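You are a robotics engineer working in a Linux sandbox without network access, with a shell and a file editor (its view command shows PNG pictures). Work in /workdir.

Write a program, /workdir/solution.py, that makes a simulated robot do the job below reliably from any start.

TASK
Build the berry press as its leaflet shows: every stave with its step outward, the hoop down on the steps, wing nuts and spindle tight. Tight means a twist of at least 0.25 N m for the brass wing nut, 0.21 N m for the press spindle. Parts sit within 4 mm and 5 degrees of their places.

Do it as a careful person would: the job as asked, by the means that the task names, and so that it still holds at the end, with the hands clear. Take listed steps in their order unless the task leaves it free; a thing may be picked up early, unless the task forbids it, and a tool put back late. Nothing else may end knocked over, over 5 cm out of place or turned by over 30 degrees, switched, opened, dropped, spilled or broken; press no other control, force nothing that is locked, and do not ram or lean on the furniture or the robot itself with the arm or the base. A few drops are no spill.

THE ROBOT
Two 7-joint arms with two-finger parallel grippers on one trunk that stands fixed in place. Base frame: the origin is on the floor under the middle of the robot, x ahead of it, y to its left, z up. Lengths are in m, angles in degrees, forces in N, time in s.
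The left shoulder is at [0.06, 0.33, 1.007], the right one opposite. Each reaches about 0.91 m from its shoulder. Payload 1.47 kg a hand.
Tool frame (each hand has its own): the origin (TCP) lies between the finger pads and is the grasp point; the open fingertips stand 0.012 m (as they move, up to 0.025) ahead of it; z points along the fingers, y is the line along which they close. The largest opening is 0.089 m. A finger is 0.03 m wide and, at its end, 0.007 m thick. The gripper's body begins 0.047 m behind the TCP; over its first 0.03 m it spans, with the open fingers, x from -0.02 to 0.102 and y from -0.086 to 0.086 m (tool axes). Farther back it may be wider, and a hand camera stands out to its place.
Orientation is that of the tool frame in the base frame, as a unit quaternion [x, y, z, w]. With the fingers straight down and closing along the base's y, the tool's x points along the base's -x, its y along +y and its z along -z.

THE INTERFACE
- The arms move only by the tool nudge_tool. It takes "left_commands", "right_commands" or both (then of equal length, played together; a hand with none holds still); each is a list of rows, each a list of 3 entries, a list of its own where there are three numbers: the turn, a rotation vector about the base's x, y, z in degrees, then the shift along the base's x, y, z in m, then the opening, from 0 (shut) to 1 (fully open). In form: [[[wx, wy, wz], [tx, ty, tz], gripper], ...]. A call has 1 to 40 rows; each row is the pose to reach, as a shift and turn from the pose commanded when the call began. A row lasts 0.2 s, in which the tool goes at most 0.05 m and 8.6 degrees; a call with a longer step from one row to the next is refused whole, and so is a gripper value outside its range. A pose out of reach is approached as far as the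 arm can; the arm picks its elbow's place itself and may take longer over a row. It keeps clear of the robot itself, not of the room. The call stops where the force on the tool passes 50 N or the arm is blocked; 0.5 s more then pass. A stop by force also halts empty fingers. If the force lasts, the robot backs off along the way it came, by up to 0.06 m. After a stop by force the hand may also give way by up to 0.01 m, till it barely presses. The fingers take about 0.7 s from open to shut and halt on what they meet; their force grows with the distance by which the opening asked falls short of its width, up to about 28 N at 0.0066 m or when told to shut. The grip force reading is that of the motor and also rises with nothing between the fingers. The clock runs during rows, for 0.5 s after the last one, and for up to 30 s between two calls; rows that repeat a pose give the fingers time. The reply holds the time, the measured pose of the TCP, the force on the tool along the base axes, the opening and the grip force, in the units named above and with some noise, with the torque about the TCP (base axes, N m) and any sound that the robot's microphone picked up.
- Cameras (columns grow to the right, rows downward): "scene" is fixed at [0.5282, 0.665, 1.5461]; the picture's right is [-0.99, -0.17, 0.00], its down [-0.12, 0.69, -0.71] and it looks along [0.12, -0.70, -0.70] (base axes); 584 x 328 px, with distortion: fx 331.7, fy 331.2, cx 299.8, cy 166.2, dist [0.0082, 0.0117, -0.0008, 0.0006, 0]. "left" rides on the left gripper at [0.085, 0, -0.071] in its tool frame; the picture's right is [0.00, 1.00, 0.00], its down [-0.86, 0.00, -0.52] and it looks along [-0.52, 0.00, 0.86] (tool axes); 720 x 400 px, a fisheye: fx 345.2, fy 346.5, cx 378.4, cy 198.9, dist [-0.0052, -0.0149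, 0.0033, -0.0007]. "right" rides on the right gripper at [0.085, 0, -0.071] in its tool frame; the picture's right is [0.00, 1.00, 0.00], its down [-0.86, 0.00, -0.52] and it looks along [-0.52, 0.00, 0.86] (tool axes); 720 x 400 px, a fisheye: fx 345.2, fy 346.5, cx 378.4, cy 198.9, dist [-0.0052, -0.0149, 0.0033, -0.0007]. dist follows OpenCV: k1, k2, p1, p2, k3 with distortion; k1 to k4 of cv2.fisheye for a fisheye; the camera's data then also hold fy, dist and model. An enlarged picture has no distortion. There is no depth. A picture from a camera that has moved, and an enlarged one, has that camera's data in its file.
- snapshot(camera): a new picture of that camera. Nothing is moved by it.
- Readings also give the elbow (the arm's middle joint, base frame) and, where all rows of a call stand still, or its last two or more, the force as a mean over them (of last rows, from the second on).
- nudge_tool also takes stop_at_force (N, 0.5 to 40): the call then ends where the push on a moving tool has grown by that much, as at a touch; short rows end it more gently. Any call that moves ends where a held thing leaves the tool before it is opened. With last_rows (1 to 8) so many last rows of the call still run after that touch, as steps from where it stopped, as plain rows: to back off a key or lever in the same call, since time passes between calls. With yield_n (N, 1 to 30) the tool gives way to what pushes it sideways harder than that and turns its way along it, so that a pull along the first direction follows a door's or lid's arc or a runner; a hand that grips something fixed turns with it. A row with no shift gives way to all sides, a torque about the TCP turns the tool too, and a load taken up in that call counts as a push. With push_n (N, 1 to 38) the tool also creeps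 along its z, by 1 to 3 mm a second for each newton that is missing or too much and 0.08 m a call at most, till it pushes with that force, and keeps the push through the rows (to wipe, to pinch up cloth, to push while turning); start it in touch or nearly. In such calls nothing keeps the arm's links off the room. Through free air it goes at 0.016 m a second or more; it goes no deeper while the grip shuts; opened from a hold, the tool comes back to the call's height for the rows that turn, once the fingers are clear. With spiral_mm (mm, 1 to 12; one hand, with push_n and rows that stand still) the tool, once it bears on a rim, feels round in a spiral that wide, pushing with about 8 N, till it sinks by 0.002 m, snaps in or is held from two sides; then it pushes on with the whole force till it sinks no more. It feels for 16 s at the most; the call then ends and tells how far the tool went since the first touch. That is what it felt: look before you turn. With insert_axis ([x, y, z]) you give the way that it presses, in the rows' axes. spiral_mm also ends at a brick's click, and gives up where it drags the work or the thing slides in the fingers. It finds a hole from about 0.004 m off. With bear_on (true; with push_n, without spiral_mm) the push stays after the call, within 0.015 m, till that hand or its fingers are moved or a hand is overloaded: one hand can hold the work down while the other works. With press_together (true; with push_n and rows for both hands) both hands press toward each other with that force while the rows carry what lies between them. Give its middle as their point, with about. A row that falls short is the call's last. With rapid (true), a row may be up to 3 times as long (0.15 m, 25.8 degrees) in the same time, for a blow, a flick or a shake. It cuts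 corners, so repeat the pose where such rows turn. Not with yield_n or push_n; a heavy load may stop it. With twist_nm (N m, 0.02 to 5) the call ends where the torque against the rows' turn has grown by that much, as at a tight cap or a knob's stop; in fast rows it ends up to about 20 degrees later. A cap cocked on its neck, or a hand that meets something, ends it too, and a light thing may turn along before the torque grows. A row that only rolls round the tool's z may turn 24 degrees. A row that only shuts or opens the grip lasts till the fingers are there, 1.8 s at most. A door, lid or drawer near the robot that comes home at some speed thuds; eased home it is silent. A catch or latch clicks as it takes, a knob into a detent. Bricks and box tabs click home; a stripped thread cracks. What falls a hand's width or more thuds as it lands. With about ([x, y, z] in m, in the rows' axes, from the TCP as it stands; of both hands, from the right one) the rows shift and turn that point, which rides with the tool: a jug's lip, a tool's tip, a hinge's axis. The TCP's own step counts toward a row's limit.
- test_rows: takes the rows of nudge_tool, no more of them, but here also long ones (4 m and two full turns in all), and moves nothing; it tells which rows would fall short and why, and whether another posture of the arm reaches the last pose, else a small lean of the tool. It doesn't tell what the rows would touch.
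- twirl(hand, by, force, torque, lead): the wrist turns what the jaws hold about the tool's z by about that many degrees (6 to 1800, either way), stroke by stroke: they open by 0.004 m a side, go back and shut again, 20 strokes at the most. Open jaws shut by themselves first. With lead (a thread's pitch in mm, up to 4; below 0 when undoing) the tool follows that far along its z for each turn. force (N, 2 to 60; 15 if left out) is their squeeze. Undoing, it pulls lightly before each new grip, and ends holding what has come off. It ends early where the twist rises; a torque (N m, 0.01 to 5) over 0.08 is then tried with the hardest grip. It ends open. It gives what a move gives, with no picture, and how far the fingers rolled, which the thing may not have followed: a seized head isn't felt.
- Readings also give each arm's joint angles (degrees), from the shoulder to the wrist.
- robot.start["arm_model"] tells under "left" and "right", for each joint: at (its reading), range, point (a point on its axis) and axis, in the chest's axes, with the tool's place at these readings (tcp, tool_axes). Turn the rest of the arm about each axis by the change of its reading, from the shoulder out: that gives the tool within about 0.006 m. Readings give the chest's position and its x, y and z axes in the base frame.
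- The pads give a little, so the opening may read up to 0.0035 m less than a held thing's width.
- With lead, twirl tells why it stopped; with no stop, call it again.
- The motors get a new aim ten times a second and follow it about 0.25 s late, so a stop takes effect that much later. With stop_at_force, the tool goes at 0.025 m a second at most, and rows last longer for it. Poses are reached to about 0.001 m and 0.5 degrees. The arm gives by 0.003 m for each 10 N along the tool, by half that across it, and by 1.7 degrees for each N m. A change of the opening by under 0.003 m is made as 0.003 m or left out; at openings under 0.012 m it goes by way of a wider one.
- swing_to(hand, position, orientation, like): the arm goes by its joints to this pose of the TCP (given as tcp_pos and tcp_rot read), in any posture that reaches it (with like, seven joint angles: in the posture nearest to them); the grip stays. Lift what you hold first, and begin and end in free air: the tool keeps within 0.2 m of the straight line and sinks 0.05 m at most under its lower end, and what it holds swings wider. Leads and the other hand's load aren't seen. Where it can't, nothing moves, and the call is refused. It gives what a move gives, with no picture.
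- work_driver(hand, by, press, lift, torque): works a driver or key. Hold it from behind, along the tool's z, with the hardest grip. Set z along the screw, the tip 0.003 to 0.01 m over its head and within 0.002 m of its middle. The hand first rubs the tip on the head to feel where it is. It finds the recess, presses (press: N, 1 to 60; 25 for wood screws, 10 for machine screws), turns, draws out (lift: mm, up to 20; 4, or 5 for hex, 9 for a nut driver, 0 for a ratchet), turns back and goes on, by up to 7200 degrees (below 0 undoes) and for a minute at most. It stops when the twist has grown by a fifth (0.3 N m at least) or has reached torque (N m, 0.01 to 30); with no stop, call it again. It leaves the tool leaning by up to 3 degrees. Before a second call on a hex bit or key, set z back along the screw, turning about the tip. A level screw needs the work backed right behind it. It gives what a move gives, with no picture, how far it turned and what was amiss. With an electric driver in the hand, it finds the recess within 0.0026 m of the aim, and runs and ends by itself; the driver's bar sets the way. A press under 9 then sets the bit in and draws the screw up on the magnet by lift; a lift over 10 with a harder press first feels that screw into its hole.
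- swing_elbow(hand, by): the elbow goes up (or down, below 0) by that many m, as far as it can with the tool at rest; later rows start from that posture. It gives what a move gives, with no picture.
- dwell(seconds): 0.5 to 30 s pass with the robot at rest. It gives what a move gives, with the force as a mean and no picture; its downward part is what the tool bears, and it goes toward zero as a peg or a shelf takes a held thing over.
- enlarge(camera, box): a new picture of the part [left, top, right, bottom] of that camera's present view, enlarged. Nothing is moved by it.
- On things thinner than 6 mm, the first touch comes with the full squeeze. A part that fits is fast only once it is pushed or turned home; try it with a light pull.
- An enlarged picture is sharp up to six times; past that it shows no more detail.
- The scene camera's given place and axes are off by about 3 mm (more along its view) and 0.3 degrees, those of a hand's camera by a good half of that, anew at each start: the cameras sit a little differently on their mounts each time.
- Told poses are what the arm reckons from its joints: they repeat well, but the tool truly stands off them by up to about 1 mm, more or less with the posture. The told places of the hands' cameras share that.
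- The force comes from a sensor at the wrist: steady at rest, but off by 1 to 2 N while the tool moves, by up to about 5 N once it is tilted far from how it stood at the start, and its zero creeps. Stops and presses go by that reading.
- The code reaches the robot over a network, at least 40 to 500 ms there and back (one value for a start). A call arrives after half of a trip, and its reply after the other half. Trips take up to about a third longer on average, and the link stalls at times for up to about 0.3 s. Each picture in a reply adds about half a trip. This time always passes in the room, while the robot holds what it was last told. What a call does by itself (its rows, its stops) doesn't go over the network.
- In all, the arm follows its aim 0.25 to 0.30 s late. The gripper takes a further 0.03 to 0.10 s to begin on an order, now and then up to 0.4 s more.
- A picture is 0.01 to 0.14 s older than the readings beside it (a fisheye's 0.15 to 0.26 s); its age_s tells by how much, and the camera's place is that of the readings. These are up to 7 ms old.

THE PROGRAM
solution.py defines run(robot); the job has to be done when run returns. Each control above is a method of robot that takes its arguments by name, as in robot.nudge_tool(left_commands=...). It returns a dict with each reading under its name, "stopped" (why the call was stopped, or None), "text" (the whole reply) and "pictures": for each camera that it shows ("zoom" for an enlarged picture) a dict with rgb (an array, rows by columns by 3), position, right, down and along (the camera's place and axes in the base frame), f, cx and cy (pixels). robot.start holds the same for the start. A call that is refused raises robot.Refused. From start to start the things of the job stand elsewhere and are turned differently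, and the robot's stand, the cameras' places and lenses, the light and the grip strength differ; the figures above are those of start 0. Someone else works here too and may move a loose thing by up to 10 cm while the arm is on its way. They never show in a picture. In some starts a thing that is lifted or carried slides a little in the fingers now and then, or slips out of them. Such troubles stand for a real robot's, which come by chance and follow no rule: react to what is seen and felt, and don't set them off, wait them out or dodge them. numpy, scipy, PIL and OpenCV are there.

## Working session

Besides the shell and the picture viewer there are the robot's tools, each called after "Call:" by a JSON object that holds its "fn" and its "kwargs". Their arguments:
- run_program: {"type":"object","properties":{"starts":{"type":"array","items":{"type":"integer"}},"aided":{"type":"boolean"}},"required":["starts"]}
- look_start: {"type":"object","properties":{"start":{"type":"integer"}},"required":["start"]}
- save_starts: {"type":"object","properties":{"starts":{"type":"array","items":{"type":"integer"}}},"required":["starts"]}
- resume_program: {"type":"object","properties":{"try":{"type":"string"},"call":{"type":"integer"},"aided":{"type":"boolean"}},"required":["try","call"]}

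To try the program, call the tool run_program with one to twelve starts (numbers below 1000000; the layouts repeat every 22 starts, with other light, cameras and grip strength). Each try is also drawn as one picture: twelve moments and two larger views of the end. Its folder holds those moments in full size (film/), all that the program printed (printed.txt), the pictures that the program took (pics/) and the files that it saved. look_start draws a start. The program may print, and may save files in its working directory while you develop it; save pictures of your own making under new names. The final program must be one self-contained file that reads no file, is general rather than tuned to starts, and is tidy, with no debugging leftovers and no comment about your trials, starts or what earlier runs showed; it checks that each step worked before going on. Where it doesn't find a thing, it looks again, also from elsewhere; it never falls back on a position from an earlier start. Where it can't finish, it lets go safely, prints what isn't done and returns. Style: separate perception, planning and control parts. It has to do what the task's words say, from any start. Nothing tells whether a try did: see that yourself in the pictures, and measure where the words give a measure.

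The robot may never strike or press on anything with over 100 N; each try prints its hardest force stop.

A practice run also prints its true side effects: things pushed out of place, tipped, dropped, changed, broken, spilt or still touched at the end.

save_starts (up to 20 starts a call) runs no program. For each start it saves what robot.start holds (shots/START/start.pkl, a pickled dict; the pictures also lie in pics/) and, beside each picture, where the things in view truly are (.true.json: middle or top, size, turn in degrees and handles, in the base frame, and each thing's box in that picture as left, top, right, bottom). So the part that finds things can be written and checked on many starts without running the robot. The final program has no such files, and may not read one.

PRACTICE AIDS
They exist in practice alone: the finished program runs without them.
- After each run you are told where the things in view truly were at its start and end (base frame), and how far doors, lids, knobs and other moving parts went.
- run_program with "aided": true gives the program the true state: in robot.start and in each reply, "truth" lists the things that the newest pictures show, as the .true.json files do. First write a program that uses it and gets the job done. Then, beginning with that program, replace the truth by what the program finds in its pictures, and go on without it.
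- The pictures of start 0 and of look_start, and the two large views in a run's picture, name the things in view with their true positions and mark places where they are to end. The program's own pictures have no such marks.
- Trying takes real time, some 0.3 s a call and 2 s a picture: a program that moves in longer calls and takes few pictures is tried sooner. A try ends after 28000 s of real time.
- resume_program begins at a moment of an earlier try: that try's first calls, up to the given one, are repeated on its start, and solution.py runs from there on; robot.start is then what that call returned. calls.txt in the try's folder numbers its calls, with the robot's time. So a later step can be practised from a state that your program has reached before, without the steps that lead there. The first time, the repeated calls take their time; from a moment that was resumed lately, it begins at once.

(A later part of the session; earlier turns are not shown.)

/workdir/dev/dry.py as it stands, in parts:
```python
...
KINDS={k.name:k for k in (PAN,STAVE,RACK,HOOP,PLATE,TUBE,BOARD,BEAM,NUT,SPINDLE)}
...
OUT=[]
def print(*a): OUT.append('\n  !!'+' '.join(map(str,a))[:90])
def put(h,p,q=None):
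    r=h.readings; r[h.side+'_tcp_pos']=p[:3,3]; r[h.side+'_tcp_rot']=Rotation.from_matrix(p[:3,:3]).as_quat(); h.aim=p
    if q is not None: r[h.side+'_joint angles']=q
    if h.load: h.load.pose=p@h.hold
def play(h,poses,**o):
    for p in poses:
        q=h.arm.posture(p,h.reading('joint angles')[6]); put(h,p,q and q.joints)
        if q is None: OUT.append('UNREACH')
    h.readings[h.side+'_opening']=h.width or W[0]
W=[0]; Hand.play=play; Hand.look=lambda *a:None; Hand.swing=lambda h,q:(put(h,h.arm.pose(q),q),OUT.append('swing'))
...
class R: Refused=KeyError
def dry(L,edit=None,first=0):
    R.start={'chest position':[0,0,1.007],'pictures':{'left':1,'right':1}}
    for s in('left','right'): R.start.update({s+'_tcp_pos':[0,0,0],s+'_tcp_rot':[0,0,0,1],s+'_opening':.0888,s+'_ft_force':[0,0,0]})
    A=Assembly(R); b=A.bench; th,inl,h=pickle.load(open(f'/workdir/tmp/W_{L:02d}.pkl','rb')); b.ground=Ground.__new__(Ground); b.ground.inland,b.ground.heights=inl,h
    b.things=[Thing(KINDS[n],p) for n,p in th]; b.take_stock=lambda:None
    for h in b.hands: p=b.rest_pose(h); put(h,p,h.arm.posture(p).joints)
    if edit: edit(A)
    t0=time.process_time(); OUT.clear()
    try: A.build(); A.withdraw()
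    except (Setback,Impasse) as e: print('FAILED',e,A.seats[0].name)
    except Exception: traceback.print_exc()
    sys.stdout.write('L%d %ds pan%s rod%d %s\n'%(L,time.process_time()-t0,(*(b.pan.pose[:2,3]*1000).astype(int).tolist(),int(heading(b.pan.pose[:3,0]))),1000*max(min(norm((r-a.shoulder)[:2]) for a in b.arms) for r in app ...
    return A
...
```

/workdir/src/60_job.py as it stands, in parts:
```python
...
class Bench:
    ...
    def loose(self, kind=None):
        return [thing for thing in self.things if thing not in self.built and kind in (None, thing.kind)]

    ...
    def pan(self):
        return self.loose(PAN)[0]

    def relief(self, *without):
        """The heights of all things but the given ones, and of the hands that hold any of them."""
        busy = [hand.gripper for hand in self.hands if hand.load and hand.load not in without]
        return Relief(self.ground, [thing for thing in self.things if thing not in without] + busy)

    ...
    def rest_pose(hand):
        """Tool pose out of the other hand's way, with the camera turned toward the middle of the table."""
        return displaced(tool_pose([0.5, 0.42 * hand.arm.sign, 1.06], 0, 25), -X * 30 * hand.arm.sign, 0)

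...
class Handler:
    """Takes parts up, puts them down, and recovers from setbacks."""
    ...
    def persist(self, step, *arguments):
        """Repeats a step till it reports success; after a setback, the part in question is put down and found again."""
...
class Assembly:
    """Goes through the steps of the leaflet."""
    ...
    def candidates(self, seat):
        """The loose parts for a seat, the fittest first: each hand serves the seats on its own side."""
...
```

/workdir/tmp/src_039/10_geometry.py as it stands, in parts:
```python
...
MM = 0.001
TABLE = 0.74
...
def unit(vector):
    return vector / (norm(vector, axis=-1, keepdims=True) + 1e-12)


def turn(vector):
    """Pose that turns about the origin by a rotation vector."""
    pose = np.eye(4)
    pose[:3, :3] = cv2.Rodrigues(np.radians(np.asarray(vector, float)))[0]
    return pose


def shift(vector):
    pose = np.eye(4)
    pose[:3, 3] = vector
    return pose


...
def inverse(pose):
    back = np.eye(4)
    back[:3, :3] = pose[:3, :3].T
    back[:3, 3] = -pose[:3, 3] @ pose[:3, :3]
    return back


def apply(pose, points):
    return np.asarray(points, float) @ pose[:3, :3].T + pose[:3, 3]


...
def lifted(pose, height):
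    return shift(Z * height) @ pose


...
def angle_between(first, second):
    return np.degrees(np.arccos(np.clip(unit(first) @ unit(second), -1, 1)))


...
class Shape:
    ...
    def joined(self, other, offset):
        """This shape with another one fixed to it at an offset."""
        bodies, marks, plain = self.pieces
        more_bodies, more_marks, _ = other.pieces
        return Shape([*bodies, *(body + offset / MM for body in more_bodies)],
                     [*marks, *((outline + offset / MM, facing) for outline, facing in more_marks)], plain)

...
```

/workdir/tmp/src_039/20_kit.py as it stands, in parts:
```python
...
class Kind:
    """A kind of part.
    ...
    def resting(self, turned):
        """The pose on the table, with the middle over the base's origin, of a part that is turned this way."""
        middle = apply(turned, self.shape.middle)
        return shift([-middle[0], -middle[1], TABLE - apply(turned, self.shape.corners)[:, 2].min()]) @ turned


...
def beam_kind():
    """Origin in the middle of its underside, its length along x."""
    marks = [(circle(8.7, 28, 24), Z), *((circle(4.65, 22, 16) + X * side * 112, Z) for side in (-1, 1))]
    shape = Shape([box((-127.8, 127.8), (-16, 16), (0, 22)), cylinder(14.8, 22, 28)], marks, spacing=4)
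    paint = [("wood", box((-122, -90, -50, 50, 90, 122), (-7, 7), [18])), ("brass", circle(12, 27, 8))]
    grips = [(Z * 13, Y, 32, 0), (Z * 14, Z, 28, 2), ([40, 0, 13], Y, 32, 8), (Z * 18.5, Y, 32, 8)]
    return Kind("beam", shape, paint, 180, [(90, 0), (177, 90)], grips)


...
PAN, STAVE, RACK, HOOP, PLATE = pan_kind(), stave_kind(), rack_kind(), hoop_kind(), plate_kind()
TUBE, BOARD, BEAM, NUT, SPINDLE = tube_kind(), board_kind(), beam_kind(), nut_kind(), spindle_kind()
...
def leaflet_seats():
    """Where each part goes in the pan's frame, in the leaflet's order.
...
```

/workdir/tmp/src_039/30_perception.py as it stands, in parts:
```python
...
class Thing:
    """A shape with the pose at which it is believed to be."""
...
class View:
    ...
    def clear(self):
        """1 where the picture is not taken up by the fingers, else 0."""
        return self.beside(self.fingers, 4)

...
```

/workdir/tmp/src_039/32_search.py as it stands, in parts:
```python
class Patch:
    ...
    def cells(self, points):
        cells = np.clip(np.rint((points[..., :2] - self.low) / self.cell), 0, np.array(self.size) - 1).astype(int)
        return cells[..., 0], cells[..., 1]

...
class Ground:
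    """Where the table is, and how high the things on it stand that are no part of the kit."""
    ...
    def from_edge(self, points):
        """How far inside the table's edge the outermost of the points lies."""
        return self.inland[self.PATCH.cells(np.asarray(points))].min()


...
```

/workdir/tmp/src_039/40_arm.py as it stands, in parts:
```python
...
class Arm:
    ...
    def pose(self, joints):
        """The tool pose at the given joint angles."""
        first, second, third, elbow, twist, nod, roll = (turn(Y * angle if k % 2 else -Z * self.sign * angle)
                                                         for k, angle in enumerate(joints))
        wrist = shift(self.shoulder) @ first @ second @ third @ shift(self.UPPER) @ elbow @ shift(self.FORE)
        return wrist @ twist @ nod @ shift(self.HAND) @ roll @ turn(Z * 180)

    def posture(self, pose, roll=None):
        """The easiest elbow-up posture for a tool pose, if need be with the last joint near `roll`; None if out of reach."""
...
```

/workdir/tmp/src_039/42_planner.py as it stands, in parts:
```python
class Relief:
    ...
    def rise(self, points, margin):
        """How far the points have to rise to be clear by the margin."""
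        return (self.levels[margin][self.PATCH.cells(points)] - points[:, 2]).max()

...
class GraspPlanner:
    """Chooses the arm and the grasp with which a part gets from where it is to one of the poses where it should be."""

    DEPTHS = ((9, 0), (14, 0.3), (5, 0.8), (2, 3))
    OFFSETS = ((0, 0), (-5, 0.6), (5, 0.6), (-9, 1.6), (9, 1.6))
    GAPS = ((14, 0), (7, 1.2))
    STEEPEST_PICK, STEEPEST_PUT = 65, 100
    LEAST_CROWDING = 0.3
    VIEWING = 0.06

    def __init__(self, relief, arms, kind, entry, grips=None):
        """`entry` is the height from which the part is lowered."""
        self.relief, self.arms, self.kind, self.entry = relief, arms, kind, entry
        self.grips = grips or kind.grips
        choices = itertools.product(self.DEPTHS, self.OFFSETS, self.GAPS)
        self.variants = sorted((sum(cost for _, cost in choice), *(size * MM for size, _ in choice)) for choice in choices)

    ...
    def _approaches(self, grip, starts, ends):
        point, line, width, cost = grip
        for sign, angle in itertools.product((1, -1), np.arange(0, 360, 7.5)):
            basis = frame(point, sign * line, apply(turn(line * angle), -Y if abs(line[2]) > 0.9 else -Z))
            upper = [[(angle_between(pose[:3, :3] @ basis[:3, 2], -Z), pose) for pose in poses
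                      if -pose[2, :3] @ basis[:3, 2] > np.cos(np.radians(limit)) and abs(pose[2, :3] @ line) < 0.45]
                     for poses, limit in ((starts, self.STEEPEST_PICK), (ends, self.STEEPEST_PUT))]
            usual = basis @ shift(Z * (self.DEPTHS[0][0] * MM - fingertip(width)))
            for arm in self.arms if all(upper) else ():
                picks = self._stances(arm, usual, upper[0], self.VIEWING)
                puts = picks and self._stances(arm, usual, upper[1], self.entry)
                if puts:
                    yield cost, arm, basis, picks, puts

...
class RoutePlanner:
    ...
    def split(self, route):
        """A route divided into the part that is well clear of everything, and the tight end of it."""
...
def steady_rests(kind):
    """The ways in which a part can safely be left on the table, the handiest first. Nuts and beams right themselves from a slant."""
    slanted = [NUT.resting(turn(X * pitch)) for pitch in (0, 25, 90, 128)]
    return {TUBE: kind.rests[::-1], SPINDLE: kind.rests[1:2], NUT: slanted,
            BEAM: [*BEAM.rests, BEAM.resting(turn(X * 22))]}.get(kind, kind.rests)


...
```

```bash
cd /workdir && cat src/32_search.py
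```

```text
class Patch:
    """A rectangle of the table, divided into square cells."""

    def __init__(self, low, high, cell):
        self.low, self.cell = np.array(low[:2], float), cell
        self.size = tuple(2 * np.ceil((np.array(high[:2]) - self.low) / cell / 2).astype(int))

    def points(self, z):
        cells = np.moveaxis(np.indices(self.size), 0, -1)
        return np.dstack([self.low + cells * self.cell, np.full(self.size, z)])

    def cells(self, points):
        cells = np.clip(np.rint((points[..., :2] - self.low) / self.cell), 0, np.array(self.size) - 1).astype(int)
        return cells[..., 0], cells[..., 1]

    def flattened(self, view, image, z):
        """An image of the view as it would lie on the level z."""
        back = inverse(view.pose)
        plane = np.column_stack([back[:3, 1] * self.cell, back[:3, 0] * self.cell, apply(back, [*self.low, z])])
        lens = np.array([[view.focal, 0, view.centre[0]], [0, view.focal, view.centre[1]], [0, 0, 1]])
        return cv2.warpPerspective(image, lens @ plane, self.size[::-1], flags=cv2.INTER_LINEAR | cv2.WARP_INVERSE_MAP)


class Search:
    """Finds parts in a patch by sliding their level edges and their colours over the views, each at its own height."""

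    DIRECTIONS = 8
    LAYER = 3 * MM
    BORDER = 76

    def __init__(self, views, low, high, ground=None):
        self.views, self.patch = views, Patch(np.maximum(low[:2], WORK_AREA[0]), high, MM)
        self.on_table = ground.inland[ground.PATCH.cells(self.patch.points(0)[::2, ::2])] > 0 if ground else True
        self.layers = {}

    def _mean(self, measure, level):
        """A measure of the views, averaged over those that show each spot of a level, in cells of 2 mm."""
        total, count = 0, 0.3
        for view in self.views:
            flatten = functools.partial(self.patch.flattened, view, z=TABLE + level * self.LAYER)
            seen = cv2.erode(flatten(view.clear), None, iterations=2)[::2, ::2]
            total += np.array([cv2.dilate(image, None)[::2, ::2] * seen for image in measure(view, flatten)])
            count += seen.astype(np.float32)
        return np.pad(total / count, ((0, 0), (self.BORDER,) * 2, (self.BORDER,) * 2))

    def _edges(self, level):
        def directed(view, flatten):
            tone = flatten(view.tone)
            dx, dy = (cv2.Sobel(tone, cv2.CV_32F, *order, scale=1 / 8) for order in ((0, 1), (1, 0)))
            doubled = [cv2.transform(product, np.ones((1, 3))) for product in (dx * dx - dy * dy, 2 * dx * dy)]
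            power = cv2.magnitude(*doubled)
            direction = np.rint(cv2.phase(*doubled) * self.DIRECTIONS / (2 * np.pi)).astype(np.uint8) % self.DIRECTIONS
            strength = power / (power + 0.04 ** 2)
            return [strength * (direction == k) for k in range(self.DIRECTIONS)]

        if level not in self.layers:
            edges = self._mean(directed, level)
            edges = np.maximum(edges, 0.7 * np.maximum(np.roll(edges, 1, 0), np.roll(edges, -1, 0)))
            self.layers[level] = np.rint(100 * edges - 60 * edges.mean(0)).astype(np.int8)
        return self.layers[level]

    def _colour(self, colour, level):
        return self._mean(lambda view, flatten: [flatten(view.colours[colour]).astype(np.float32)], level)[0].astype(np.int8)

    def _levels(self, points, coarseness=1):
        return np.rint((points[:, 2] - TABLE) / self.LAYER / coarseness).astype(int) * coarseness

    def _slide(self, images, points, yaw):
        rows, columns = np.array(self.patch.size) // 2
        total = np.zeros((rows, columns), np.int16)
        for image, (row, column, _) in zip(images, np.rint(apply(turn(Z * yaw), points) / (2 * MM)).astype(int) + self.BORDER):
            total += image[row:row + rows, column:column + columns]
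        return total / np.float32(100 * len(points))

    def guesses(self, kind, rest, count):
        """The likeliest poses, with scores, of a part that rests in the given way."""
        shape = kind.shape
        index = shape.outline(apply(inverse(rest), [0.003, 0.002, 3]))
        index = index[np.abs(shape.tangents[index] @ rest[2, :3]) < 0.7]
        index = np.random.default_rng(0).permutation(index)[:90]
        points, normals = apply(rest, shape.points[index]), heading(rest[:3, :3] @ shape.tangents[index].T) + 90
        edges = [self._edges(level) for level in self._levels(points)]
        colour_layer = functools.cache(self._colour)
        paint = [([colour_layer(colour, level) for level in self._levels(apply(rest, dots), 2)], apply(rest, dots))
                 for colour, dots in kind.paint]
        period = kind.period if abs(rest[2, 2]) > 0.99 else 360
        best, best_yaw = np.zeros((2, *np.array(self.patch.size) // 2), np.float32)
        for yaw in np.linspace(0, period, int(np.radians(period) * norm(points[:, :2], axis=1).max() / (5 * MM)) + 1, endpoint=False):
            directions = np.rint((normals + yaw) * self.DIRECTIONS / 180).astype(int) % self.DIRECTIONS
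            score = self._slide([layer[direction] for layer, direction in zip(edges, directions)], points, yaw)
            for images, dots in paint:
                score *= self._slide(images, dots, yaw)
            best_yaw[score > best] = yaw
            best = np.maximum(best, score)
        peaks = np.argwhere((best == cv2.dilate(best, np.ones((7, 7)))) & (best > 0.03) & self.on_table)
        peaks = peaks[np.argsort(-best[tuple(peaks.T)])[:count]]
        return [(best[tuple(peak)], shift([*self.patch.low + 2 * MM * peak, 0]) @ turn(Z * best_yaw[tuple(peak)]) @ rest) for peak in peaks]

    def find(self, kind, others, count=1, rests=None, heights=(0,)):
        """Up to `count` parts of a kind that are none of the other things, the surest first."""
        guesses = [guess for rest in rests or kind.rests for height in heights
                   for guess in self.guesses(kind, lifted(rest, height), count + 5)]
        things = []
        for _, pose in sorted(guesses, key=lambda guess: -guess[0]):
            thing = Thing(kind, pose)
            rivals = sum(norm((thing.middle - other.middle)[:2]) < 20 * MM for other in things)
            if len(things) < 4 * count + 12 and rivals < 4 and can_lie(thing, others):
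                things.append(thing)
        for thing in things:
            lean = 0.1 if thing.pose[2, 2] > 0.999 else 8
            fit_pose(thing, self.views, others, slack=(5, 5, 4, lean, lean, 8), finest=0.5 * MM)
            if lean > 1 or floats(thing, others):
                settle(thing, self.views, others)
            thing.likeness = likeness(thing, self.views, others)
        found = distinct(things)
        for seed in range(2 * (not rests and kind in SMALL_PARTS)):
            if sum(thing.likeness > SURE for thing in found) < count:
                found = distinct(thing if thing.likeness > SURE else tumbled(thing, self.views, others, seed)
                                 for thing in found[:count + 4])
        return [thing for thing in found if thing.likeness > LEAST_LIKENESS][:count]


LEAST_LIKENESS, SURE = 0.33, 0.55
LEAST_AGREEMENT = 0.5
WORK_AREA = (0.44, -0.6), (1.0, 0.52)


def surest_first(things):
    return sorted(things, key=lambda thing: -thing.likeness)


def distinct(things):
    """The things, the surest first, without those that overlap a surer one."""
    kept = []
    for thing in surest_first(things):
        if not overlaps(thing, kept):
            kept.append(thing)
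    return kept


def overlaps(thing, others):
    """Whether a good part of the thing would lie inside the others."""
    points = apply(thing.pose, np.vstack([dots for _, dots in thing.kind.paint]))
    return any((other.shape.distance(apply(inverse(other.pose), points)) < 0).mean() > 0.3
               or other.kind is thing.kind and norm((other.middle - thing.middle)[:2]) < 14 * MM
               for other in others if other is not thing)


def can_lie(thing, others):
    """Whether a thing would be neither inside the others nor up in the air."""
    return not overlaps(thing, others) and not floats(thing, others, 11 * MM)


def likeness(thing, views, others):
    """How well the views bear out both the edges and the colours of a thing, from 0 to 1."""
    others = [other for other in others if other is not thing]
    shares = []
    for colour, points in thing.kind.paint:
        points, samples = apply(thing.pose, points), [[0]]
        for view in views:
            pixels = view.project(points)
            pixels = np.rint(pixels[view.covers(pixels) & ~view.hidden(points, [*others, *view.fingers])]).astype(int)
            samples.append(view.colours[colour][pixels[:, 1], pixels[:, 0]])
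        shares.append(np.concatenate(samples).mean())
    return agreement(thing, views, others, 0.7 * MM) * min(1, min(shares) / 80)


def tumbled(thing, views, others, seed):
    """The best fit for a thing that may lean on something in any attitude; its colours narrow the attitudes down."""
    def colouring(attitudes, middles):
        shares = 1
        for (colour, dots), view in itertools.product(thing.kind.paint, views):
            points = (dots - thing.shape.middle) @ attitudes.transpose(0, 2, 1) + middles[:, None]
            shares *= 1 + sample_image(view.colours[colour], view.project(points)).mean(1) / 100
        return shares

    views = [view for view in views if view.covers(view.project(thing.middle))]
    chance, poses = np.random.default_rng(seed), []
    for attitude in Rotation.from_quat(chance.normal(size=(150, 4))).as_matrix():
        middle = thing.middle
        for spread in (1, 0.5, 0.25, 0.15):
            attitudes = Rotation.from_rotvec(chance.normal(0, 20 * spread, (150, 3)), degrees=True).as_matrix() @ attitude
            middles = middle + chance.normal(0, 5 * MM * spread, (150, 3))
            k = np.argmax(colouring(attitudes, middles))
            attitude, middle = attitudes[k], middles[k]
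        poses.append(frame(middle - attitude @ thing.shape.middle, attitude[:, 1], attitude[:, 2]))
    trials = [thing.at(thing.pose) for _ in range(3)]
    for k, trial in enumerate(trials):
        best_fit(trial, poses[k::3], views, others, (5, 5, 5, 15, 15, 15))
        trial.likeness = likeness(trial, views, others)
    return surest_first([thing, *(trial for trial in trials if can_lie(trial, others))])[0]


class Ground:
    """Where the table is, and how high the things on it stand that are no part of the kit."""

    PATCH = Patch((0.3, -0.75), (1.1, 0.65), 4 * MM)

    def __init__(self, views, things):
        seen, bare, foreign, white = np.zeros((4, *self.PATCH.size))
        kit = np.zeros(self.PATCH.size, np.uint8)
        for thing in things:
            kit[self.PATCH.cells(thing.middle)] = 1
        kit = self._filled(cv2.convexHull(cv2.findNonZero(kit)))
        for view in views:
            visible = self.PATCH.flattened(view, view.clear * view.beside(things, 9), TABLE) > 0
            hues = self.PATCH.flattened(view, cv2.blur(cv2.merge(view.hues()), (5, 5)), TABLE)
            if (visible & kit).any():
                light, redness, yellowness = cv2.split(hues - np.median(hues[visible & kit], 0))
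                seen += visible
                bare += visible & (np.hypot(redness, yellowness) < 0.1) & (light > -0.9) & (light < 0.25)
                foreign += visible & ((np.hypot(redness, yellowness) > 0.2) | (light > 0.55))
                white += visible & (light > 0.25) & (redness + yellowness < -0.2)
        wood = cv2.morphologyEx(((bare > 0.6 * seen) | kit).astype(np.uint8), cv2.MORPH_OPEN, disc(5))
        labels = cv2.connectedComponents(wood)[1]
        corners = cv2.boxPoints(cv2.minAreaRect(cv2.findNonZero(wood * (labels == np.bincount(labels[kit]).argmax()))))
        table = self._filled(np.rint(corners).astype(np.int32))
        self.inland = cv2.distanceTransform(table.astype(np.uint8), cv2.DIST_L2, 5) * self.PATCH.cell
        blots = cv2.connectedComponents(cv2.morphologyEx((bare < 0.2 * seen).astype(np.uint8) * table, cv2.MORPH_OPEN, disc(2)))[1]
        large = np.bincount(blots.ravel())[blots] * self.PATCH.cell ** 2 > 0.015
        clutter = (np.isin(blots, blots[foreign > 0.6 * seen]) | large) & (blots > 0)
        sheets = cv2.morphologyEx((white > 0.7 * seen).astype(np.uint8), cv2.MORPH_OPEN, disc(1))
        sheets = cv2.morphologyEx(cv2.morphologyEx(sheets, cv2.MORPH_CLOSE, disc(10)), cv2.MORPH_OPEN, np.ones((2, 15)))
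        self.heights = TABLE + np.maximum(0.025 * clutter, self._leaning(sheets * cv2.dilate(table.astype(np.uint8), disc(8))))

    def _filled(self, corners):
        return cv2.fillConvexPoly(np.zeros(self.PATCH.size, np.uint8), corners, 1) > 0

    def _leaning(self, sheets):
        """Heights of leaflets that stand on their near edges and lean away from the robot."""
        behind = np.cumsum(np.maximum.accumulate(sheets * (self.PATCH.points(0)[..., 0] > 0.65)), 0) * self.PATCH.cell
        return np.minimum(2.5 * behind, 0.27)

    def from_edge(self, points):
        """How far inside the table's edge the outermost of the points lies."""
        return self.inland[self.PATCH.cells(np.asarray(points))].min()


def staves_in(rack, views, others):
    """The staves that stand in a rack, each turned the way that its step shows."""
    staves = [Thing(STAVE, levelled(rack.pose) @ shift(slot)) for slot in RACK_SLOTS]
    for stave in staves * 2:
        around = [other for other in [*others, rack, *staves] if other is not stave]
        ways = [Thing(STAVE, stave.pose @ turn(Z * angle)) for angle in (0, 180)]
        for way in ways:
            fit_pose(way, views, around, 2 * MM, (1, 1, 0.5, 0.3, 0.3, 1), finest=0.5 * MM)
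            way.likeness = likeness(way, views, around)
        best = surest_first(ways)[0]
        stave.pose, stave.likeness = best.pose, best.likeness
    return staves


def find_kit(views):
    """The things of the kit that overhead views show."""
    search, things = Search(views, *WORK_AREA), []
    for kind in (PAN, HOOP, PLATE, BEAM):
        things += search.find(kind, things, rests=kind.rests[:1])
    racks = [(rack, staves_in(rack, views, things)) for rack in search.find(RACK, things, 3)]
    for rack, staves in sorted(racks, key=lambda pair: -sum(stave.likeness for stave in pair[1]))[:2]:
        things += [rack, *(stave for stave in staves if stave.likeness > LEAST_LIKENESS)]
    things += search.find(BOARD, things)
    things += search.find(TUBE, things, 2, TUBE.rests[:1], [BOARD_TOP])
    things += search.find(SPINDLE, things, heights=[0, 0.7 * BOARD_TOP])
    things += search.find(NUT, things, 2, heights=[0, BOARD_TOP])
    for kind, count in missing_from(things).items():
        things += search.find(kind, things, count, heights=[0, BOARD_TOP])
    return things


def missing_from(things):
    short = {kind: count - sum(thing.kind is kind for thing in things) for kind, count in PARTS_LIST.items()}
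    return {kind: count for kind, count in short.items() if count > 0}


def well_shown(thing, views, others):
    """Whether one of the views would show most of a thing."""
    return any(len(view.edges_of(thing, others)) > 0.6 * len(thing.shape.outline(apply(inverse(thing.pose), view.eye))) for view in views)


def track(search, movable, things, wanted):
    """Brings the wanted thing, and the other movable ones that a search's views show, up to date."""
    views, doubtful = search.views, []
    for thing in sorted(movable, key=lambda thing: thing.kind in PARTS_LIST):
        if thing is not wanted and not well_shown(thing, views, things):
            continue
        before = thing.pose
        thing.likeness = max(2 * refit(thing, views, things) - 0.9, likeness(thing, views, things))
        if thing.likeness < LEAST_LIKENESS:
            thing.pose = before
        if thing.kind not in PARTS_LIST:
            if thing.likeness < LEAST_LIKENESS:
                adopt(thing, search.find(thing.kind, [other for other in things if other is not thing]), LEAST_LIKENESS + 0.1)
            for rider in (other for other in movable if other.kind in PARTS_LIST):
                if thing.shape.distance(apply(inverse(before) @ rider.pose, rider.shape.corners)).min() < 2 * MM:
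                    rider.pose = thing.pose @ inverse(before) @ rider.pose
        elif thing.likeness < SURE:
            doubtful.append(thing)
    sure = [thing for thing in things if thing not in doubtful]
    for thing in surest_first(doubtful):
        if thing is wanted or thing.likeness < LEAST_LIKENESS:
            least = LEAST_LIKENESS + 0.1 if thing is wanted else SURE
            adopt(thing, search.find(thing.kind, sure, rests=thing.kind.rests[:1], heights=[0, BOARD_TOP]), least)
            adopt(thing, search.find(thing.kind, sure, heights=[0, BOARD_TOP, RACK_TOP, PAN_TOP, BASKET_TOP, BEAM_TOP]), least)
        sure.append(thing)


def adopt(thing, finds, least):
    """Gives a thing the pose of a find that is clearly more like it."""
    for find in finds:
        if find.likeness > max(thing.likeness + 0.1, least):
            thing.pose, thing.likeness = find.pose, find.likeness
```

```bash
cd /workdir && python - <<'E'
import re
p='src/42_planner.py'; s=open(p).read()
s=s.replace("""    STEEPEST_PICK, STEEPEST_PUT = 65, 100
""","""    STEEPEST_PICK, STEEPEST_PUT = 65, 100
    BANK_PICK, BANK_PUT = 26.7, 51
""")
s=s.replace("""                      if -pose[2, :3] @ basis[:3, 2] > np.cos(np.radians(limit)) and abs(pose[2, :3] @ line) < 0.45]
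                     for poses, limit in ((starts, self.STEEPEST_PICK), (ends, self.STEEPEST_PUT))]""","""                      if -pose[2, :3] @ basis[:3, 2] > np.cos(np.radians(tilt)) and abs(pose[2, :3] @ line) < np.sin(np.radians(bank))]
                     for poses, tilt, bank in ((starts, self.STEEPEST_PICK, self.BANK_PICK), (ends, self.STEEPEST_PUT, self.BANK_PUT))]""")
s=s.replace("""    slanted = [NUT.resting(turn(X * pitch)) for pitch in (0, 25, 90, 128)]
    return {TUBE: kind.rests[::-1], SPINDLE: kind.rests[1:2], NUT: slanted,
            BEAM: [*BEAM.rests, BEAM.resting(turn(X * 22))]}.get(kind, kind.rests)""","""    pitches = {NUT: (0, 25, 90, 128), BEAM: (0, 40, 90, 130, 180)}.get(kind)
    if pitches:
        return [kind.resting(turn(X * pitch)) for pitch in pitches]
    return {TUBE: kind.rests[::-1], SPINDLE: kind.rests[1:2]}.get(kind, kind.rests)""")
open(p,'w').write(s)
E
cat > dev/drops.py <<'E'
"""planner-only test of dropped parts: python dev/drops.py KIND[:rest,..] N LAYOUT..."""
import sys; ARGS=sys.argv[1:]; sys.argv=['x']
exec(open('/workdir/dev/dry.py').read())
import builtins
def snapshots(L):
    f=f'/workdir/tmp/S_{L:02d}.pkl'
    if not os.path.exists(f):
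        S={}; _i=Assembly.install
        def inst(A,seat):
            b=A.bench
            S.setdefault(seat.name,([(t.kind.name,t.pose,t in b.built) for t in b.things],[s.name for s in A.seats])); return _i(A,seat)
        Assembly.install=inst; dry(L); Assembly.install=_i; pickle.dump(S,open(f,'wb'))
    return pickle.load(open(f,'rb'))
def settled(t):
    """what a part let go on the table comes to"""
    tilt_=angle_between(t.pose[:3,2],Z); rests=t.kind.rests
    if t.kind is BEAM: rests=[rests[0 if tilt_<50 else 1 if tilt_<135 else 2]]
    if t.kind is NUT: rests=rests[:1] if tilt_<40 else rests[1:]
    if t.kind is PLATE: rests=rests[:1] if tilt_<75 else rests[1:]
    up=max((t.pose[:3,:3]@(r@w)[2,:3] for r in rests for w in t.kind.twins),key=lambda u:u[2]); pv=shift(t.middle)
    p=pv@turn(unit(np.cross(up,Z))*angle_between(up,Z))@inverse(pv)@t.pose
    t.pose=lifted(p,TABLE-apply(p,t.shape.corners)[:,2].min())
_pd=Handler.put_down
def put_down(s,hand,end,retreat):
    t=hand.load; _pd(s,hand,end,retreat); OUT.append('@%d'%round(angle_between(t.pose[:3,2],Z))); settled(t)
Handler.put_down=put_down
_pu=Handler.push
def push(s,part): OUT.append('push'); _pu(s,part)
Handler.push=push
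def setup(L,name):
    S=snapshots(L); th,seats=S[name]
    R.start={'chest position':[0,0,1.007],'pictures':{'left':1,'right':1}}
    for s in('left','right'): R.start.update({s+'_tcp_pos':[0,0,0],s+'_tcp_rot':[0,0,0,1],s+'_opening':.0888,s+'_ft_force':[0,0,0]})
    A=Assembly(R); b=A.bench; _,inl,h=pickle.load(open(f'/workdir/tmp/W_{L:02d}.pkl','rb')); b.ground=Ground.__new__(Ground); b.ground.inland,b.ground.heights=inl,h
    b.things=[Thing(KINDS[n],p) for n,p,_ in th]; b.built={t:inverse(th[0][1])@t.pose for t,x in zip(b.things,th) if x[2]}
    if not b.loose(BEAM): b.pan.shape=PAN.shape.joined(BEAM.shape,Z*.129)
    A.seats[:]=[s for n in seats for s in A.seats if s.name==n]
    for h in b.hands: p=b.rest_pose(h); put(h,p,h.arm.posture(p).joints)
    return A
def trial(L,kind,k,seed):
    rng=np.random.default_rng(seed*100+L); names=[s.name for s in leaflet_seats() if s.kind is kind]
    A=setup(L,names[rng.integers(len(names))]); b=A.bench; seat=A.seats[0]; part=A.candidates(seat)[0]
    for o in b.loose(kind):
        if o is not part: b.built[o]=inverse(b.pan.pose)@o.pose
    del A.seats[1:]; Rl=b.relief(part)
    for _ in range(3000):
        f=rng.random()**2; xy=part.middle*(1-f)+f*(b.pan.pose@seat.pose)[:3,3]+rng.normal(0,.04,3)
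        p=shift(xy*[1,1,0])@turn(Z*rng.uniform(0,360))@kind.rests[k]
        if b.ground.from_edge(apply(p,part.shape.corners))>0 and Rl.rise(apply(p,part.shape.skin),0)<MM: break
    part.pose=p; OUT.clear(); t0=time.process_time(); Handler.ATTEMPTS=6; ok='ok'
    try: A.handler.persist(A.install,seat)
    except (Setback,Impasse) as e: ok='FAIL'
    builtins.print(ok,'L%d %s r%d s%d (%.2f %.2f) %ds'%(L,kind.name,k,seed,*xy[:2],time.process_time()-t0),' '.join(k for k,_ in itertools.groupby(OUT)).replace('\n','')[:260],flush=True)
if ARGS:
    name,_,ks=ARGS[0].partition(':'); kind=next(k for n,k in KINDS.items() if name in n)
    for L in ARGS[2:]:
        for k in (map(int,ks.split(',')) if ks else range(len(kind.rests))):
            for seed in range(int(ARGS[1])): trial(int(L),kind,k,seed+10*k)
E
export OMP_NUM_THREADS=1; (python dev/drops.py beam 2 8 3 > tmp/a.txt 2>&1 &  python dev/drops.py beam 2 13 18 > tmp/b.txt 2>&1; wait); cut -c1-300 tmp/a.txt tmp/b.txt
```

```text
L8 34s pan(600, 50, -54) rod671 pan:R5.1/30>30/r20,12 @0 spi:R6.2/30>67/r20,8/w13
ok L8 beam r0 s0 (0.63 0.22) 0s 
ok L8 beam r0 s1 (0.74 0.14) 0s 
ok L8 beam r1 s10 (0.65 0.17) 19s push F-bea:L6.5/15>15/r3,20/w28 @90 F-bea:L11.6/0>50/r12,3/w28 @40
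ok L8 beam r1 s11 (0.69 0.26) 3s F-bea:L11.1/15>52/r12,8/w28 @40
FAIL L8 beam r2 s20 (0.64 0.22) 48s F-bea:L1.7/3>0/r5,12 @180 F-bea:L1.0/3>0/r12,12 @180 F-bea:L1.1/4>8/r12,12 @180 F-bea:L1.0/3>0/r12,12 @180 F-bea:L1.1/4>8/r12,12 @180 F-bea:L1.0/3>0/r12,12 @180
FAIL L8 beam r2 s21 (0.71 0.18) 50s F-bea:L0.9/3>0/r20,12 @180 F-bea:L1.1/4>8/r12,12 @180 F-bea:L1.0/3>0/r12,12 @180 F-bea:L1.0/3>0/r12,12 @180 F-bea:L1.0/3>0/r12,12 @180 F-bea:L1.0/3>0/r12,12 @180
L3 29s pan(602, 15, -52) rod661 pan:R4.8/30>30/r20,20 @0 pla:R5.3/23>23/r20,3 win:R4.2/8>8/r3,5 spi:R7.4/5>83/r12,8/w13
ok L3 beam r0 s0 (0.64 0.15) 0s 
ok L3 beam r0 s1 (0.67 0.16) 0s 
ok L3 beam r1 s10 (0.68 0.14) 8s F-bea:L5.4/15>15/r5,20/w28 @90 F-bea:L9.6/0>50/r20,8/w28 @40
ok L3 beam r1 s11 (0.66 0.14) 4s F-bea:L11.9/8>50/r2,20/w28 @40
FAIL L3 beam r2 s20 (0.76 0.21) 85s F-bea:L0.7/5>8/r20,20 @180 F-bea:L0.8/3>0/r20,12 @180 F-bea:L0.8/3>0/r12,20 @180 F-bea:L0.8/3>0/r20,12 @180 F-bea:L0.8/3>0/r12,20 @180 F-bea:L0.8/3>0/r20,12 @180
FAIL L3 beam r2 s21 (0.70 0.24) 95s F-bea:L1.5/3>0/r12,20 @180 F-bea:L0.8/3>0/r20,12 @180 F-bea:L0.8/3>0/r12,20 @180 F-bea:L0.8/3>0/r20,12 @180 F-bea:L0.8/3>0/r12,20 @180 F-bea:L0.8/3>0/r20,12 @180
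L13 35s pan(598, 58, -51) rod678 pan:R4.8/30>30/r20,20 @0 spi:R7.4/48>38/r5,8/w13
ok L13 beam r0 s0 (0.75 0.15) 0s 
ok L13 beam r0 s1 (0.70 0.21) 0s 
ok L13 beam r1 s10 (0.69 0.25) 2s F-bea:L9.4/0>50/r20,8/w28 @40
ok L13 beam r1 s11 (0.62 0.21) 3s F-bea:L9.9/0>50/r8,8/w28 @40
FAIL L13 beam r2 s20 (0.62 0.21) 38s F-bea:L3.2/12>15/r3,20 @180 F-bea:L0.6/3>0/r20,20 @180 F-bea:L0.7/4>8/r20,20 @180 F-bea:L0.7/4>8/r20,20 @180 F-bea:L0.7/4>8/r20,20 @180 F-bea:L0.7/4>8/r20,20 @180
FAIL L13 beam r2 s21 (0.62 0.20) 37s F-bea:L3.9/18>15/r3,20 @180 F-bea:L0.6/3>0/r20,20 @180 F-bea:L0.8/11>8/r20,20 @180 F-bea:L0.6/3>0/r20,20 @180 F-bea:L0.8/11>8/r20,20 @180 F-bea:L0.6/3>0/r20,20 @180
L18 37s pan(601, 59, -54) rod674 pan:R5.0/30>30/r20,20 @0 win:L4.5/0>0/r5,5 spi:R5.5/22>75/r20,8/w13
ok L18 beam r0 s0 (0.66 0.23) 0s 
ok L18 beam r0 s1 (0.65 0.26) 0s 
ok L18 beam r1 s10 (0.66 0.21) 3s F-bea:L9.3/0>50/r20,8/w28 @40
ok L18 beam r1 s11 (0.62 0.18) 25s push UNREACH push F-bea:L12.0/0>50/r3,12/w28 @40
FAIL L18 beam r2 s20 (0.71 0.24) 66s F-bea:L0.7/3>0/r20,20 @180 F-bea:L0.6/3>0/r20,20 @180 F-bea:L0.6/3>0/r20,20 @180 F-bea:L0.6/3>0/r20,20 @180 F-bea:L0.6/3>0/r20,20 @180 F-bea:L0.6/3>0/r20,20 @180
FAIL L18 beam r2 s21 (0.66 0.24) 59s F-bea:L0.6/3>0/r20,20 @180 F-bea:L0.6/3>0/r20,20 @180 F-bea:L0.6/3>0/r20,20 @180 F-bea:L0.6/3>0/r20,20 @180 F-bea:L0.6/3>0/r20,20 @180 F-bea:L0.6/3>0/r20,20 @180
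```

```bash
cd /workdir && python - <<'E'
p='src/20_kit.py'; s=open(p).read()
s=s.replace("""    return Kind("beam", shape, paint, 180, [(90, 0), (177, 90)], grips)""","""    return Kind("beam", shape, paint, 180, [(90, 0), (177, 90)], grips, frail=[(Z * 14, Z, 28, 2), (Z * 5, Y, 32, 8)])""")
s=s.replace("""grips = [(Z * 13, Y, 32, 0), (Z * 14, Z, 28, 2), ([40""","""grips = [(Z * 13, Y, 32, 0), ([40""")
open(p,'w').write(s)
E
export OMP_NUM_THREADS=1; (python dev/drops.py beam:2 2 8 3 > tmp/a.txt 2>&1;python dev/drops.py tube 3 8 3 >> tmp/a.txt 2>&1 ) & (  python dev/drops.py plate 2 13 18 > tmp/b.txt 2>&1;  python dev/drops.py hoop 2 13 18 >> tmp/b.txt 2>&1;  python dev/drops.py tube:1 3 13 18 >> tmp/b.txt 2>&1); wait; cut -c1-300 tmp/a.txt tmp/b.txt
```

```text
ok L8 beam r2 s20 (0.64 0.22) 11s F-bea:L13.1/18>52/r12,12 @130 F-bea:L8.6/0>50/r20,20/w28 @40
ok L8 beam r2 s21 (0.71 0.18) 11s F-bea:L15.3/12>52/r20,2 @130 F-bea:L10.9/15>52/r20,8/w28 @40
ok L3 beam r2 s20 (0.76 0.21) 22s F-bea:L21.7/42>63/r20,3 @130 F-bea:L9.6/0>50/r20,8/w28 @40
ok L3 beam r2 s21 (0.70 0.24) 27s F-bea:L20.7/42>63/r12,3 @130 F-bea:L9.6/0>50/r20,8/w28 @40
ok L8 tube r0 s0 (0.78 -0.19) 2s 
ok L8 tube r0 s1 (0.72 -0.16) 2s 
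ok L8 tube r0 s2 (0.66 -0.13) 2s 
ok L8 tube r1 s10 (0.72 -0.19) 3s tub:L7.0/45>45/r20,5
ok L8 tube r1 s11 (0.74 -0.06) 3s tub:R7.7/23>67/r8,3
ok L8 tube r1 s12 (0.76 -0.22) 3s tub:R10.2/23>67/r3,3
ok L3 tube r0 s0 (0.71 -0.28) 3s 
ok L3 tube r0 s1 (0.71 -0.39) 2s 
ok L3 tube r0 s2 (0.71 -0.21) 2s 
ok L3 tube r1 s10 (0.74 -0.25) 3s tub:R7.3/23>68/r20,3
ok L3 tube r1 s11 (0.71 -0.24) 3s tub:R8.0/15>75/r8,3
ok L3 tube r1 s12 (0.76 -0.21) 2s tub:R7.1/15>75/r20,3
ok L13 plate r0 s0 (0.72 -0.14) 4s 
ok L13 plate r0 s1 (0.77 -0.15) 3s 
FAIL L13 plate r1 s10 (0.75 -0.09) 109s push UNREACH push
FAIL L13 plate r1 s11 (0.72 -0.11) 78s push UNREACH push
ok L18 plate r0 s0 (0.77 -0.07) 4s pla:R4.1/15>15/r20,3
ok L18 plate r0 s1 (0.72 -0.10) 5s 
FAIL L18 plate r1 s10 (0.74 -0.01) 68s push UNREACH push
FAIL L18 plate r1 s11 (0.77 -0.08) 57s push UNREACH push UNREACH push
ok L13 hoop r0 s0 (0.73 0.33) 1s 
ok L13 hoop r0 s1 (0.78 0.36) 1s 
ok L18 hoop r0 s0 (0.79 0.35) 1s 
ok L18 hoop r0 s1 (0.75 0.37) 1s 
ok L13 tube r1 s10 (0.69 -0.16) 4s tub:R7.4/15>75/r12,3
ok L13 tube r1 s11 (0.72 -0.21) 2s tub:R7.3/15>75/r12,3
ok L13 tube r1 s12 (0.71 -0.21) 3s tub:R7.5/23>68/r12,3
ok L18 tube r1 s10 (0.80 -0.19) 2s tub:R7.2/15>75/r20,3
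ok L18 tube r1 s11 (0.74 -0.18) 3s tub:R7.2/15>75/r20,3
ok L18 tube r1 s12 (0.75 -0.19) 2s tub:R7.1/15>75/r20,3
```

```bash
cd /workdir && export OMP_NUM_THREADS=1; (python dev/drops.py stave 2 8 3 > tmp/a.txt 2>&1;python dev/drops.py spindle:0,1,4,6 2 8 3 >> tmp/a.txt 2>&1 ) & (  python dev/drops.py nut 3 13 18 > tmp/b.txt 2>&1); wait; cut -c1-250 tmp/a.txt tmp/b.txt
```

```text
Still running in the background as job /tmp/bash_jobs.1000/a9ed4de84e54 (pid 9971).
```

```bash
cd /workdir && sleep 120; cut -c1-250 tmp/a.txt tmp/b.txt
```

```text
ok L8 stave r0 s0 (0.64 -0.09) 1s 
ok L8 stave r0 s1 (0.67 0.16) 0s 
ok L8 stave r1 s10 (0.51 0.25) 10s F-sta:L6.3/0>0/r5,20/w25 @90 sta:L20.2/15>75/r12,1/w25
ok L8 stave r1 s11 (0.76 0.01) 2s F-sta:L9.9/23>68/r8,20/w25 @0
FAIL L8 stave r2 s20 (0.73 -0.00) 30s push   !!Setback: there is no way to take the stave. push   !!Setback: there is no way to take the stave. push   !!Setback: there is no way to take the stave. push   !!Setback: there is no way to take the stave. 
ok L8 stave r2 s21 (0.56 0.43) 9s F-sta:L18.5/15>75/r2,20/w25 @0
ok L8 stave r3 s30 (0.67 -0.10) 23s F-pla:R0.8/7>8/r20,20 @0 F-sta:R10.3/0>90/r3,5 @0
ok L8 stave r3 s31 (0.59 0.24) 49s F-bea:L1.2/15>15/r12,20 @0 F-sta:L19.5/23>23/r1,8 @90 F-sta:L7.2/8>83/r5,12 @0
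ok L8 stave r4 s40 (0.65 -0.22) 2s F-sta:R11.0/15>75/r3,2 @0
ok L8 stave r4 s41 (0.56 -0.23) 2s F-sta:L6.0/45>45/r5,20 @0
ok L3 stave r0 s0 (0.51 -0.11) 0s 
ok L3 stave r0 s1 (0.60 -0.26) 0s 
ok L3 stave r1 s10 (0.55 0.15) 52s F-sta:L13.4/8>8/r5,8/w25 @90 F-sta:L7.4/0>0/r3,5/w25 @90 F-sta:L10.8/23>68/r3,20/w25 @0
ok L3 stave r1 s11 (0.52 -0.12) 2s sta:L23.7/0>90/r1,20/w25
ok L3 stave r2 s20 (0.73 -0.05) 4s F-sta:R14.0/8>83/r2,8/w25 @0
ok L3 stave r2 s21 (0.71 -0.11) 2s F-sta:R16.6/8>97/r12,12/w25 @0
ok L3 stave r3 s30 (0.68 0.15) 3s F-sta:L19.3/53>38/r1,5 @0
ok L3 stave r3 s31 (0.51 -0.21) 4s F-sta:R7.6/23>68/r3,20 @0
ok L3 stave r4 s40 (0.65 0.15) 2s F-sta:L15.6/23>68/r2,5 @0
FAIL L3 stave r4 s41 (0.55 0.31) 109s push   !!Setback: there is no way to take the stave. push   !!Setback: there is no way to take the stave. push   !!Setback: there is no way to take the stave. push   !!Setback: there is no way to take the stave. 
ok L8 spindle r0 s0 (0.73 -0.35) 1s 
ok L8 spindle r0 s1 (0.73 -0.35) 0s 
ok L8 spindle r1 s10 (0.75 -0.14) 1s spi:R8.1/5>90/r20,12/w13
ok L8 spindle r1 s11 (0.71 -0.10) 2s spi:R7.7/12>82/r12,8/w13
ok L8 spindle r4 s40 (0.81 -0.37) 1s spi:R10.2/14>98/r20,8/w13
ok L8 spindle r4 s41 (0.73 -0.18) 2s spi:R6.1/11>75/r20,8/w13
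ok L8 spindle r6 s60 (0.83 -0.33) 7s F-spi:R6.6/60>35/r20,5/w13 @86 spi:R5.3/18>67/r20,8/w13
ok L8 spindle r6 s61 (0.83 -0.32) 8s F-spi:R10.9/60>35/r8,12/w11 @86 spi:R5.3/18>67/r20,8/w13
ok L3 spindle r0 s0 (0.66 -0.16) 4s 
ok L3 spindle r0 s1 (0.66 -0.20) 1s 
ok L3 spindle r1 s10 (0.76 -0.14) 1s spi:R7.6/12>83/r20,8/w13
ok L3 spindle r1 s11 (0.68 -0.15) 4s spi:R10.3/13>90/r5,8/w13
ok L3 spindle r4 s40 (0.73 -0.16) 2s spi:R7.5/5>83/r8,8/w13
ok L3 spindle r4 s41 (0.71 -0.21) 1s spi:R6.7/11>75/r20,8/w13
ok L3 spindle r6 s60 (0.70 -0.21) 7s F-spi:R6.9/60>35/r8,20/w13 @86 spi:R5.8/18>67/r20,8/w13
ok L3 spindle r6 s61 (0.71 -0.11) 12s push UNREACH F-spi:R7.4/60>35/r8,20/w13 @86 spi:R5.8/18>67/r20,8/w13
ok L13 wing nut r0 s0 (0.72 -0.11) 3s 
ok L13 wing nut r0 s1 (0.64 -0.34) 4s win:R6.5/8>8/r5,5
ok L13 wing nut r0 s2 (0.52 -0.21) 25s F-win:R7.1/0>0/r8,20/w4 @0
ok L13 wing nut r1 s10 (0.54 -0.41) 22s F-win:R12.1/0>67/r12,5/w44 @25
ok L13 wing nut r1 s11 (0.75 -0.38) 15s F-win:R15.7/0>67/r3,8/w44 @25
ok L13 wing nut r1 s12 (0.54 -0.34) 49s push F-win:R11.4/0>67/r12,8/w44 @25
ok L13 wing nut r2 s20 (0.60 -0.35) 20s F-win:R14.8/0>67/r3,12/w44 @25 swing
ok L13 wing nut r2 s21 (0.71 -0.38) 18s F-win:R16.6/0>67/r1,12/w44 @25 swing
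ok L13 wing nut r2 s22 (0.70 -0.16) 18s F-win:R12.9/0>67/r20,8/w44 @25 swing
ok L13 wing nut r3 s30 (0.73 -0.35) 26s F-win:R10.1/1>38/r2,20/w45 @90 F-win:R10.9/0>67/r20,8/w44 @25
ok L13 wing nut r3 s31 (0.62 -0.35) 30s F-win:R10.1/16>23/r3,8/w45 @90 F-win:R17.3/0>67/r1,5/w44 @25
ok L13 wing nut r3 s32 (0.75 -0.07) 36s F-win:R10.6/15>53/r5,12/w45 @90 push F-win:R11.8/0>67/r12,5/w44 @25
ok L18 wing nut r0 s0 (0.57 -0.28) 6s win:R6.1/8>7/r8,5
ok L18 wing nut r0 s1 (0.51 -0.06) 8s win:L5.4/0>0/r5,5
ok L18 wing nut r0 s2 (0.52 -0.23) 8s win:R8.6/0>0/r3,5
ok L18 wing nut r1 s10 (0.51 -0.27) 41s F-win:R11.4/0>67/r20,12/w44 swing @25
ok L18 wing nut r1 s11 (0.56 -0.29) 61s push F-win:R10.9/0>67/r20,12/w44 swing @25
ok L18 wing nut r1 s12 (0.52 -0.18) 24s F-win:R12.3/0>67/r5,12/w44 @25
ok L18 wing nut r2 s20 (0.52 -0.25) 23s F-win:R13.6/0>67/r3,12/w44 @25
FAIL L18 wing nut r2 s21 (0.56 0.19) 217s push   !!Setback: there is no way to take the wing nut. push   !!Setback: there is no way to take the wing nut. push   !!Setback: there is no way to take the wing nut. push   !!Setback: there is no way to tak
```

```bash
cd /workdir && export OMP_NUM_THREADS=1; tail -4 tmp/b.txt | cut -c1-200; cat > dev/drawdrop.py <<'E'
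import sys; CASES=[c.split(',') for c in sys.argv[1:]]; sys.argv=['x']
exec(open('/workdir/dev/drops.py').read())
ims=[]
def persist(s,step,seat):
    b=s.bench; part=b.loose(seat.kind)[0]; Rl=b.relief(part); h=np.clip((Rl.levels[0]-TABLE)/.13,0,1)**.5*255
    im=cv2.cvtColor(h.astype(np.uint8),cv2.COLOR_GRAY2BGR); im[cv2.resize(b.ground.inland.astype(np.float32),h.shape[::-1])<=0]=(90,0,0)
    im[Rl.PATCH.cells(apply(part.pose,part.shape.skin))]=(0,0,255); r,c=Rl.PATCH.cells(part.middle)
    ims.append(im[r-190:r+190,c-190:c+190][::-1,::-1])
Handler.persist=persist
for L,n,k,s in CASES: trial(int(L),next(v for m,v in KINDS.items() if n in m),int(k),int(s))
cv2.imwrite('/workdir/tmp/m.png',np.hstack(ims))
E
python dev/drawdrop.py 8,stave,2,20 3,stave,4,41 18,nut,2,21
```

```text
ok L18 wing nut r1 s11 (0.56 -0.29) 61s push F-win:R10.9/0>67/r20,12/w44 swing @25
ok L18 wing nut r1 s12 (0.52 -0.18) 24s F-win:R12.3/0>67/r5,12/w44 @25
ok L18 wing nut r2 s20 (0.52 -0.25) 23s F-win:R13.6/0>67/r3,12/w44 @25
FAIL L18 wing nut r2 s21 (0.56 0.19) 217s push   !!Setback: there is no way to take the wing nut. push   !!Setback: there is no way to take the wing nut. push   !!Setback: there is no way to take the 
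ok L8 stave r2 s20 (0.73 -0.00) 0s 
ok L3 stave r4 s41 (0.55 0.31) 0s 
ok L18 wing nut r2 s21 (0.56 0.19) 0s 
```

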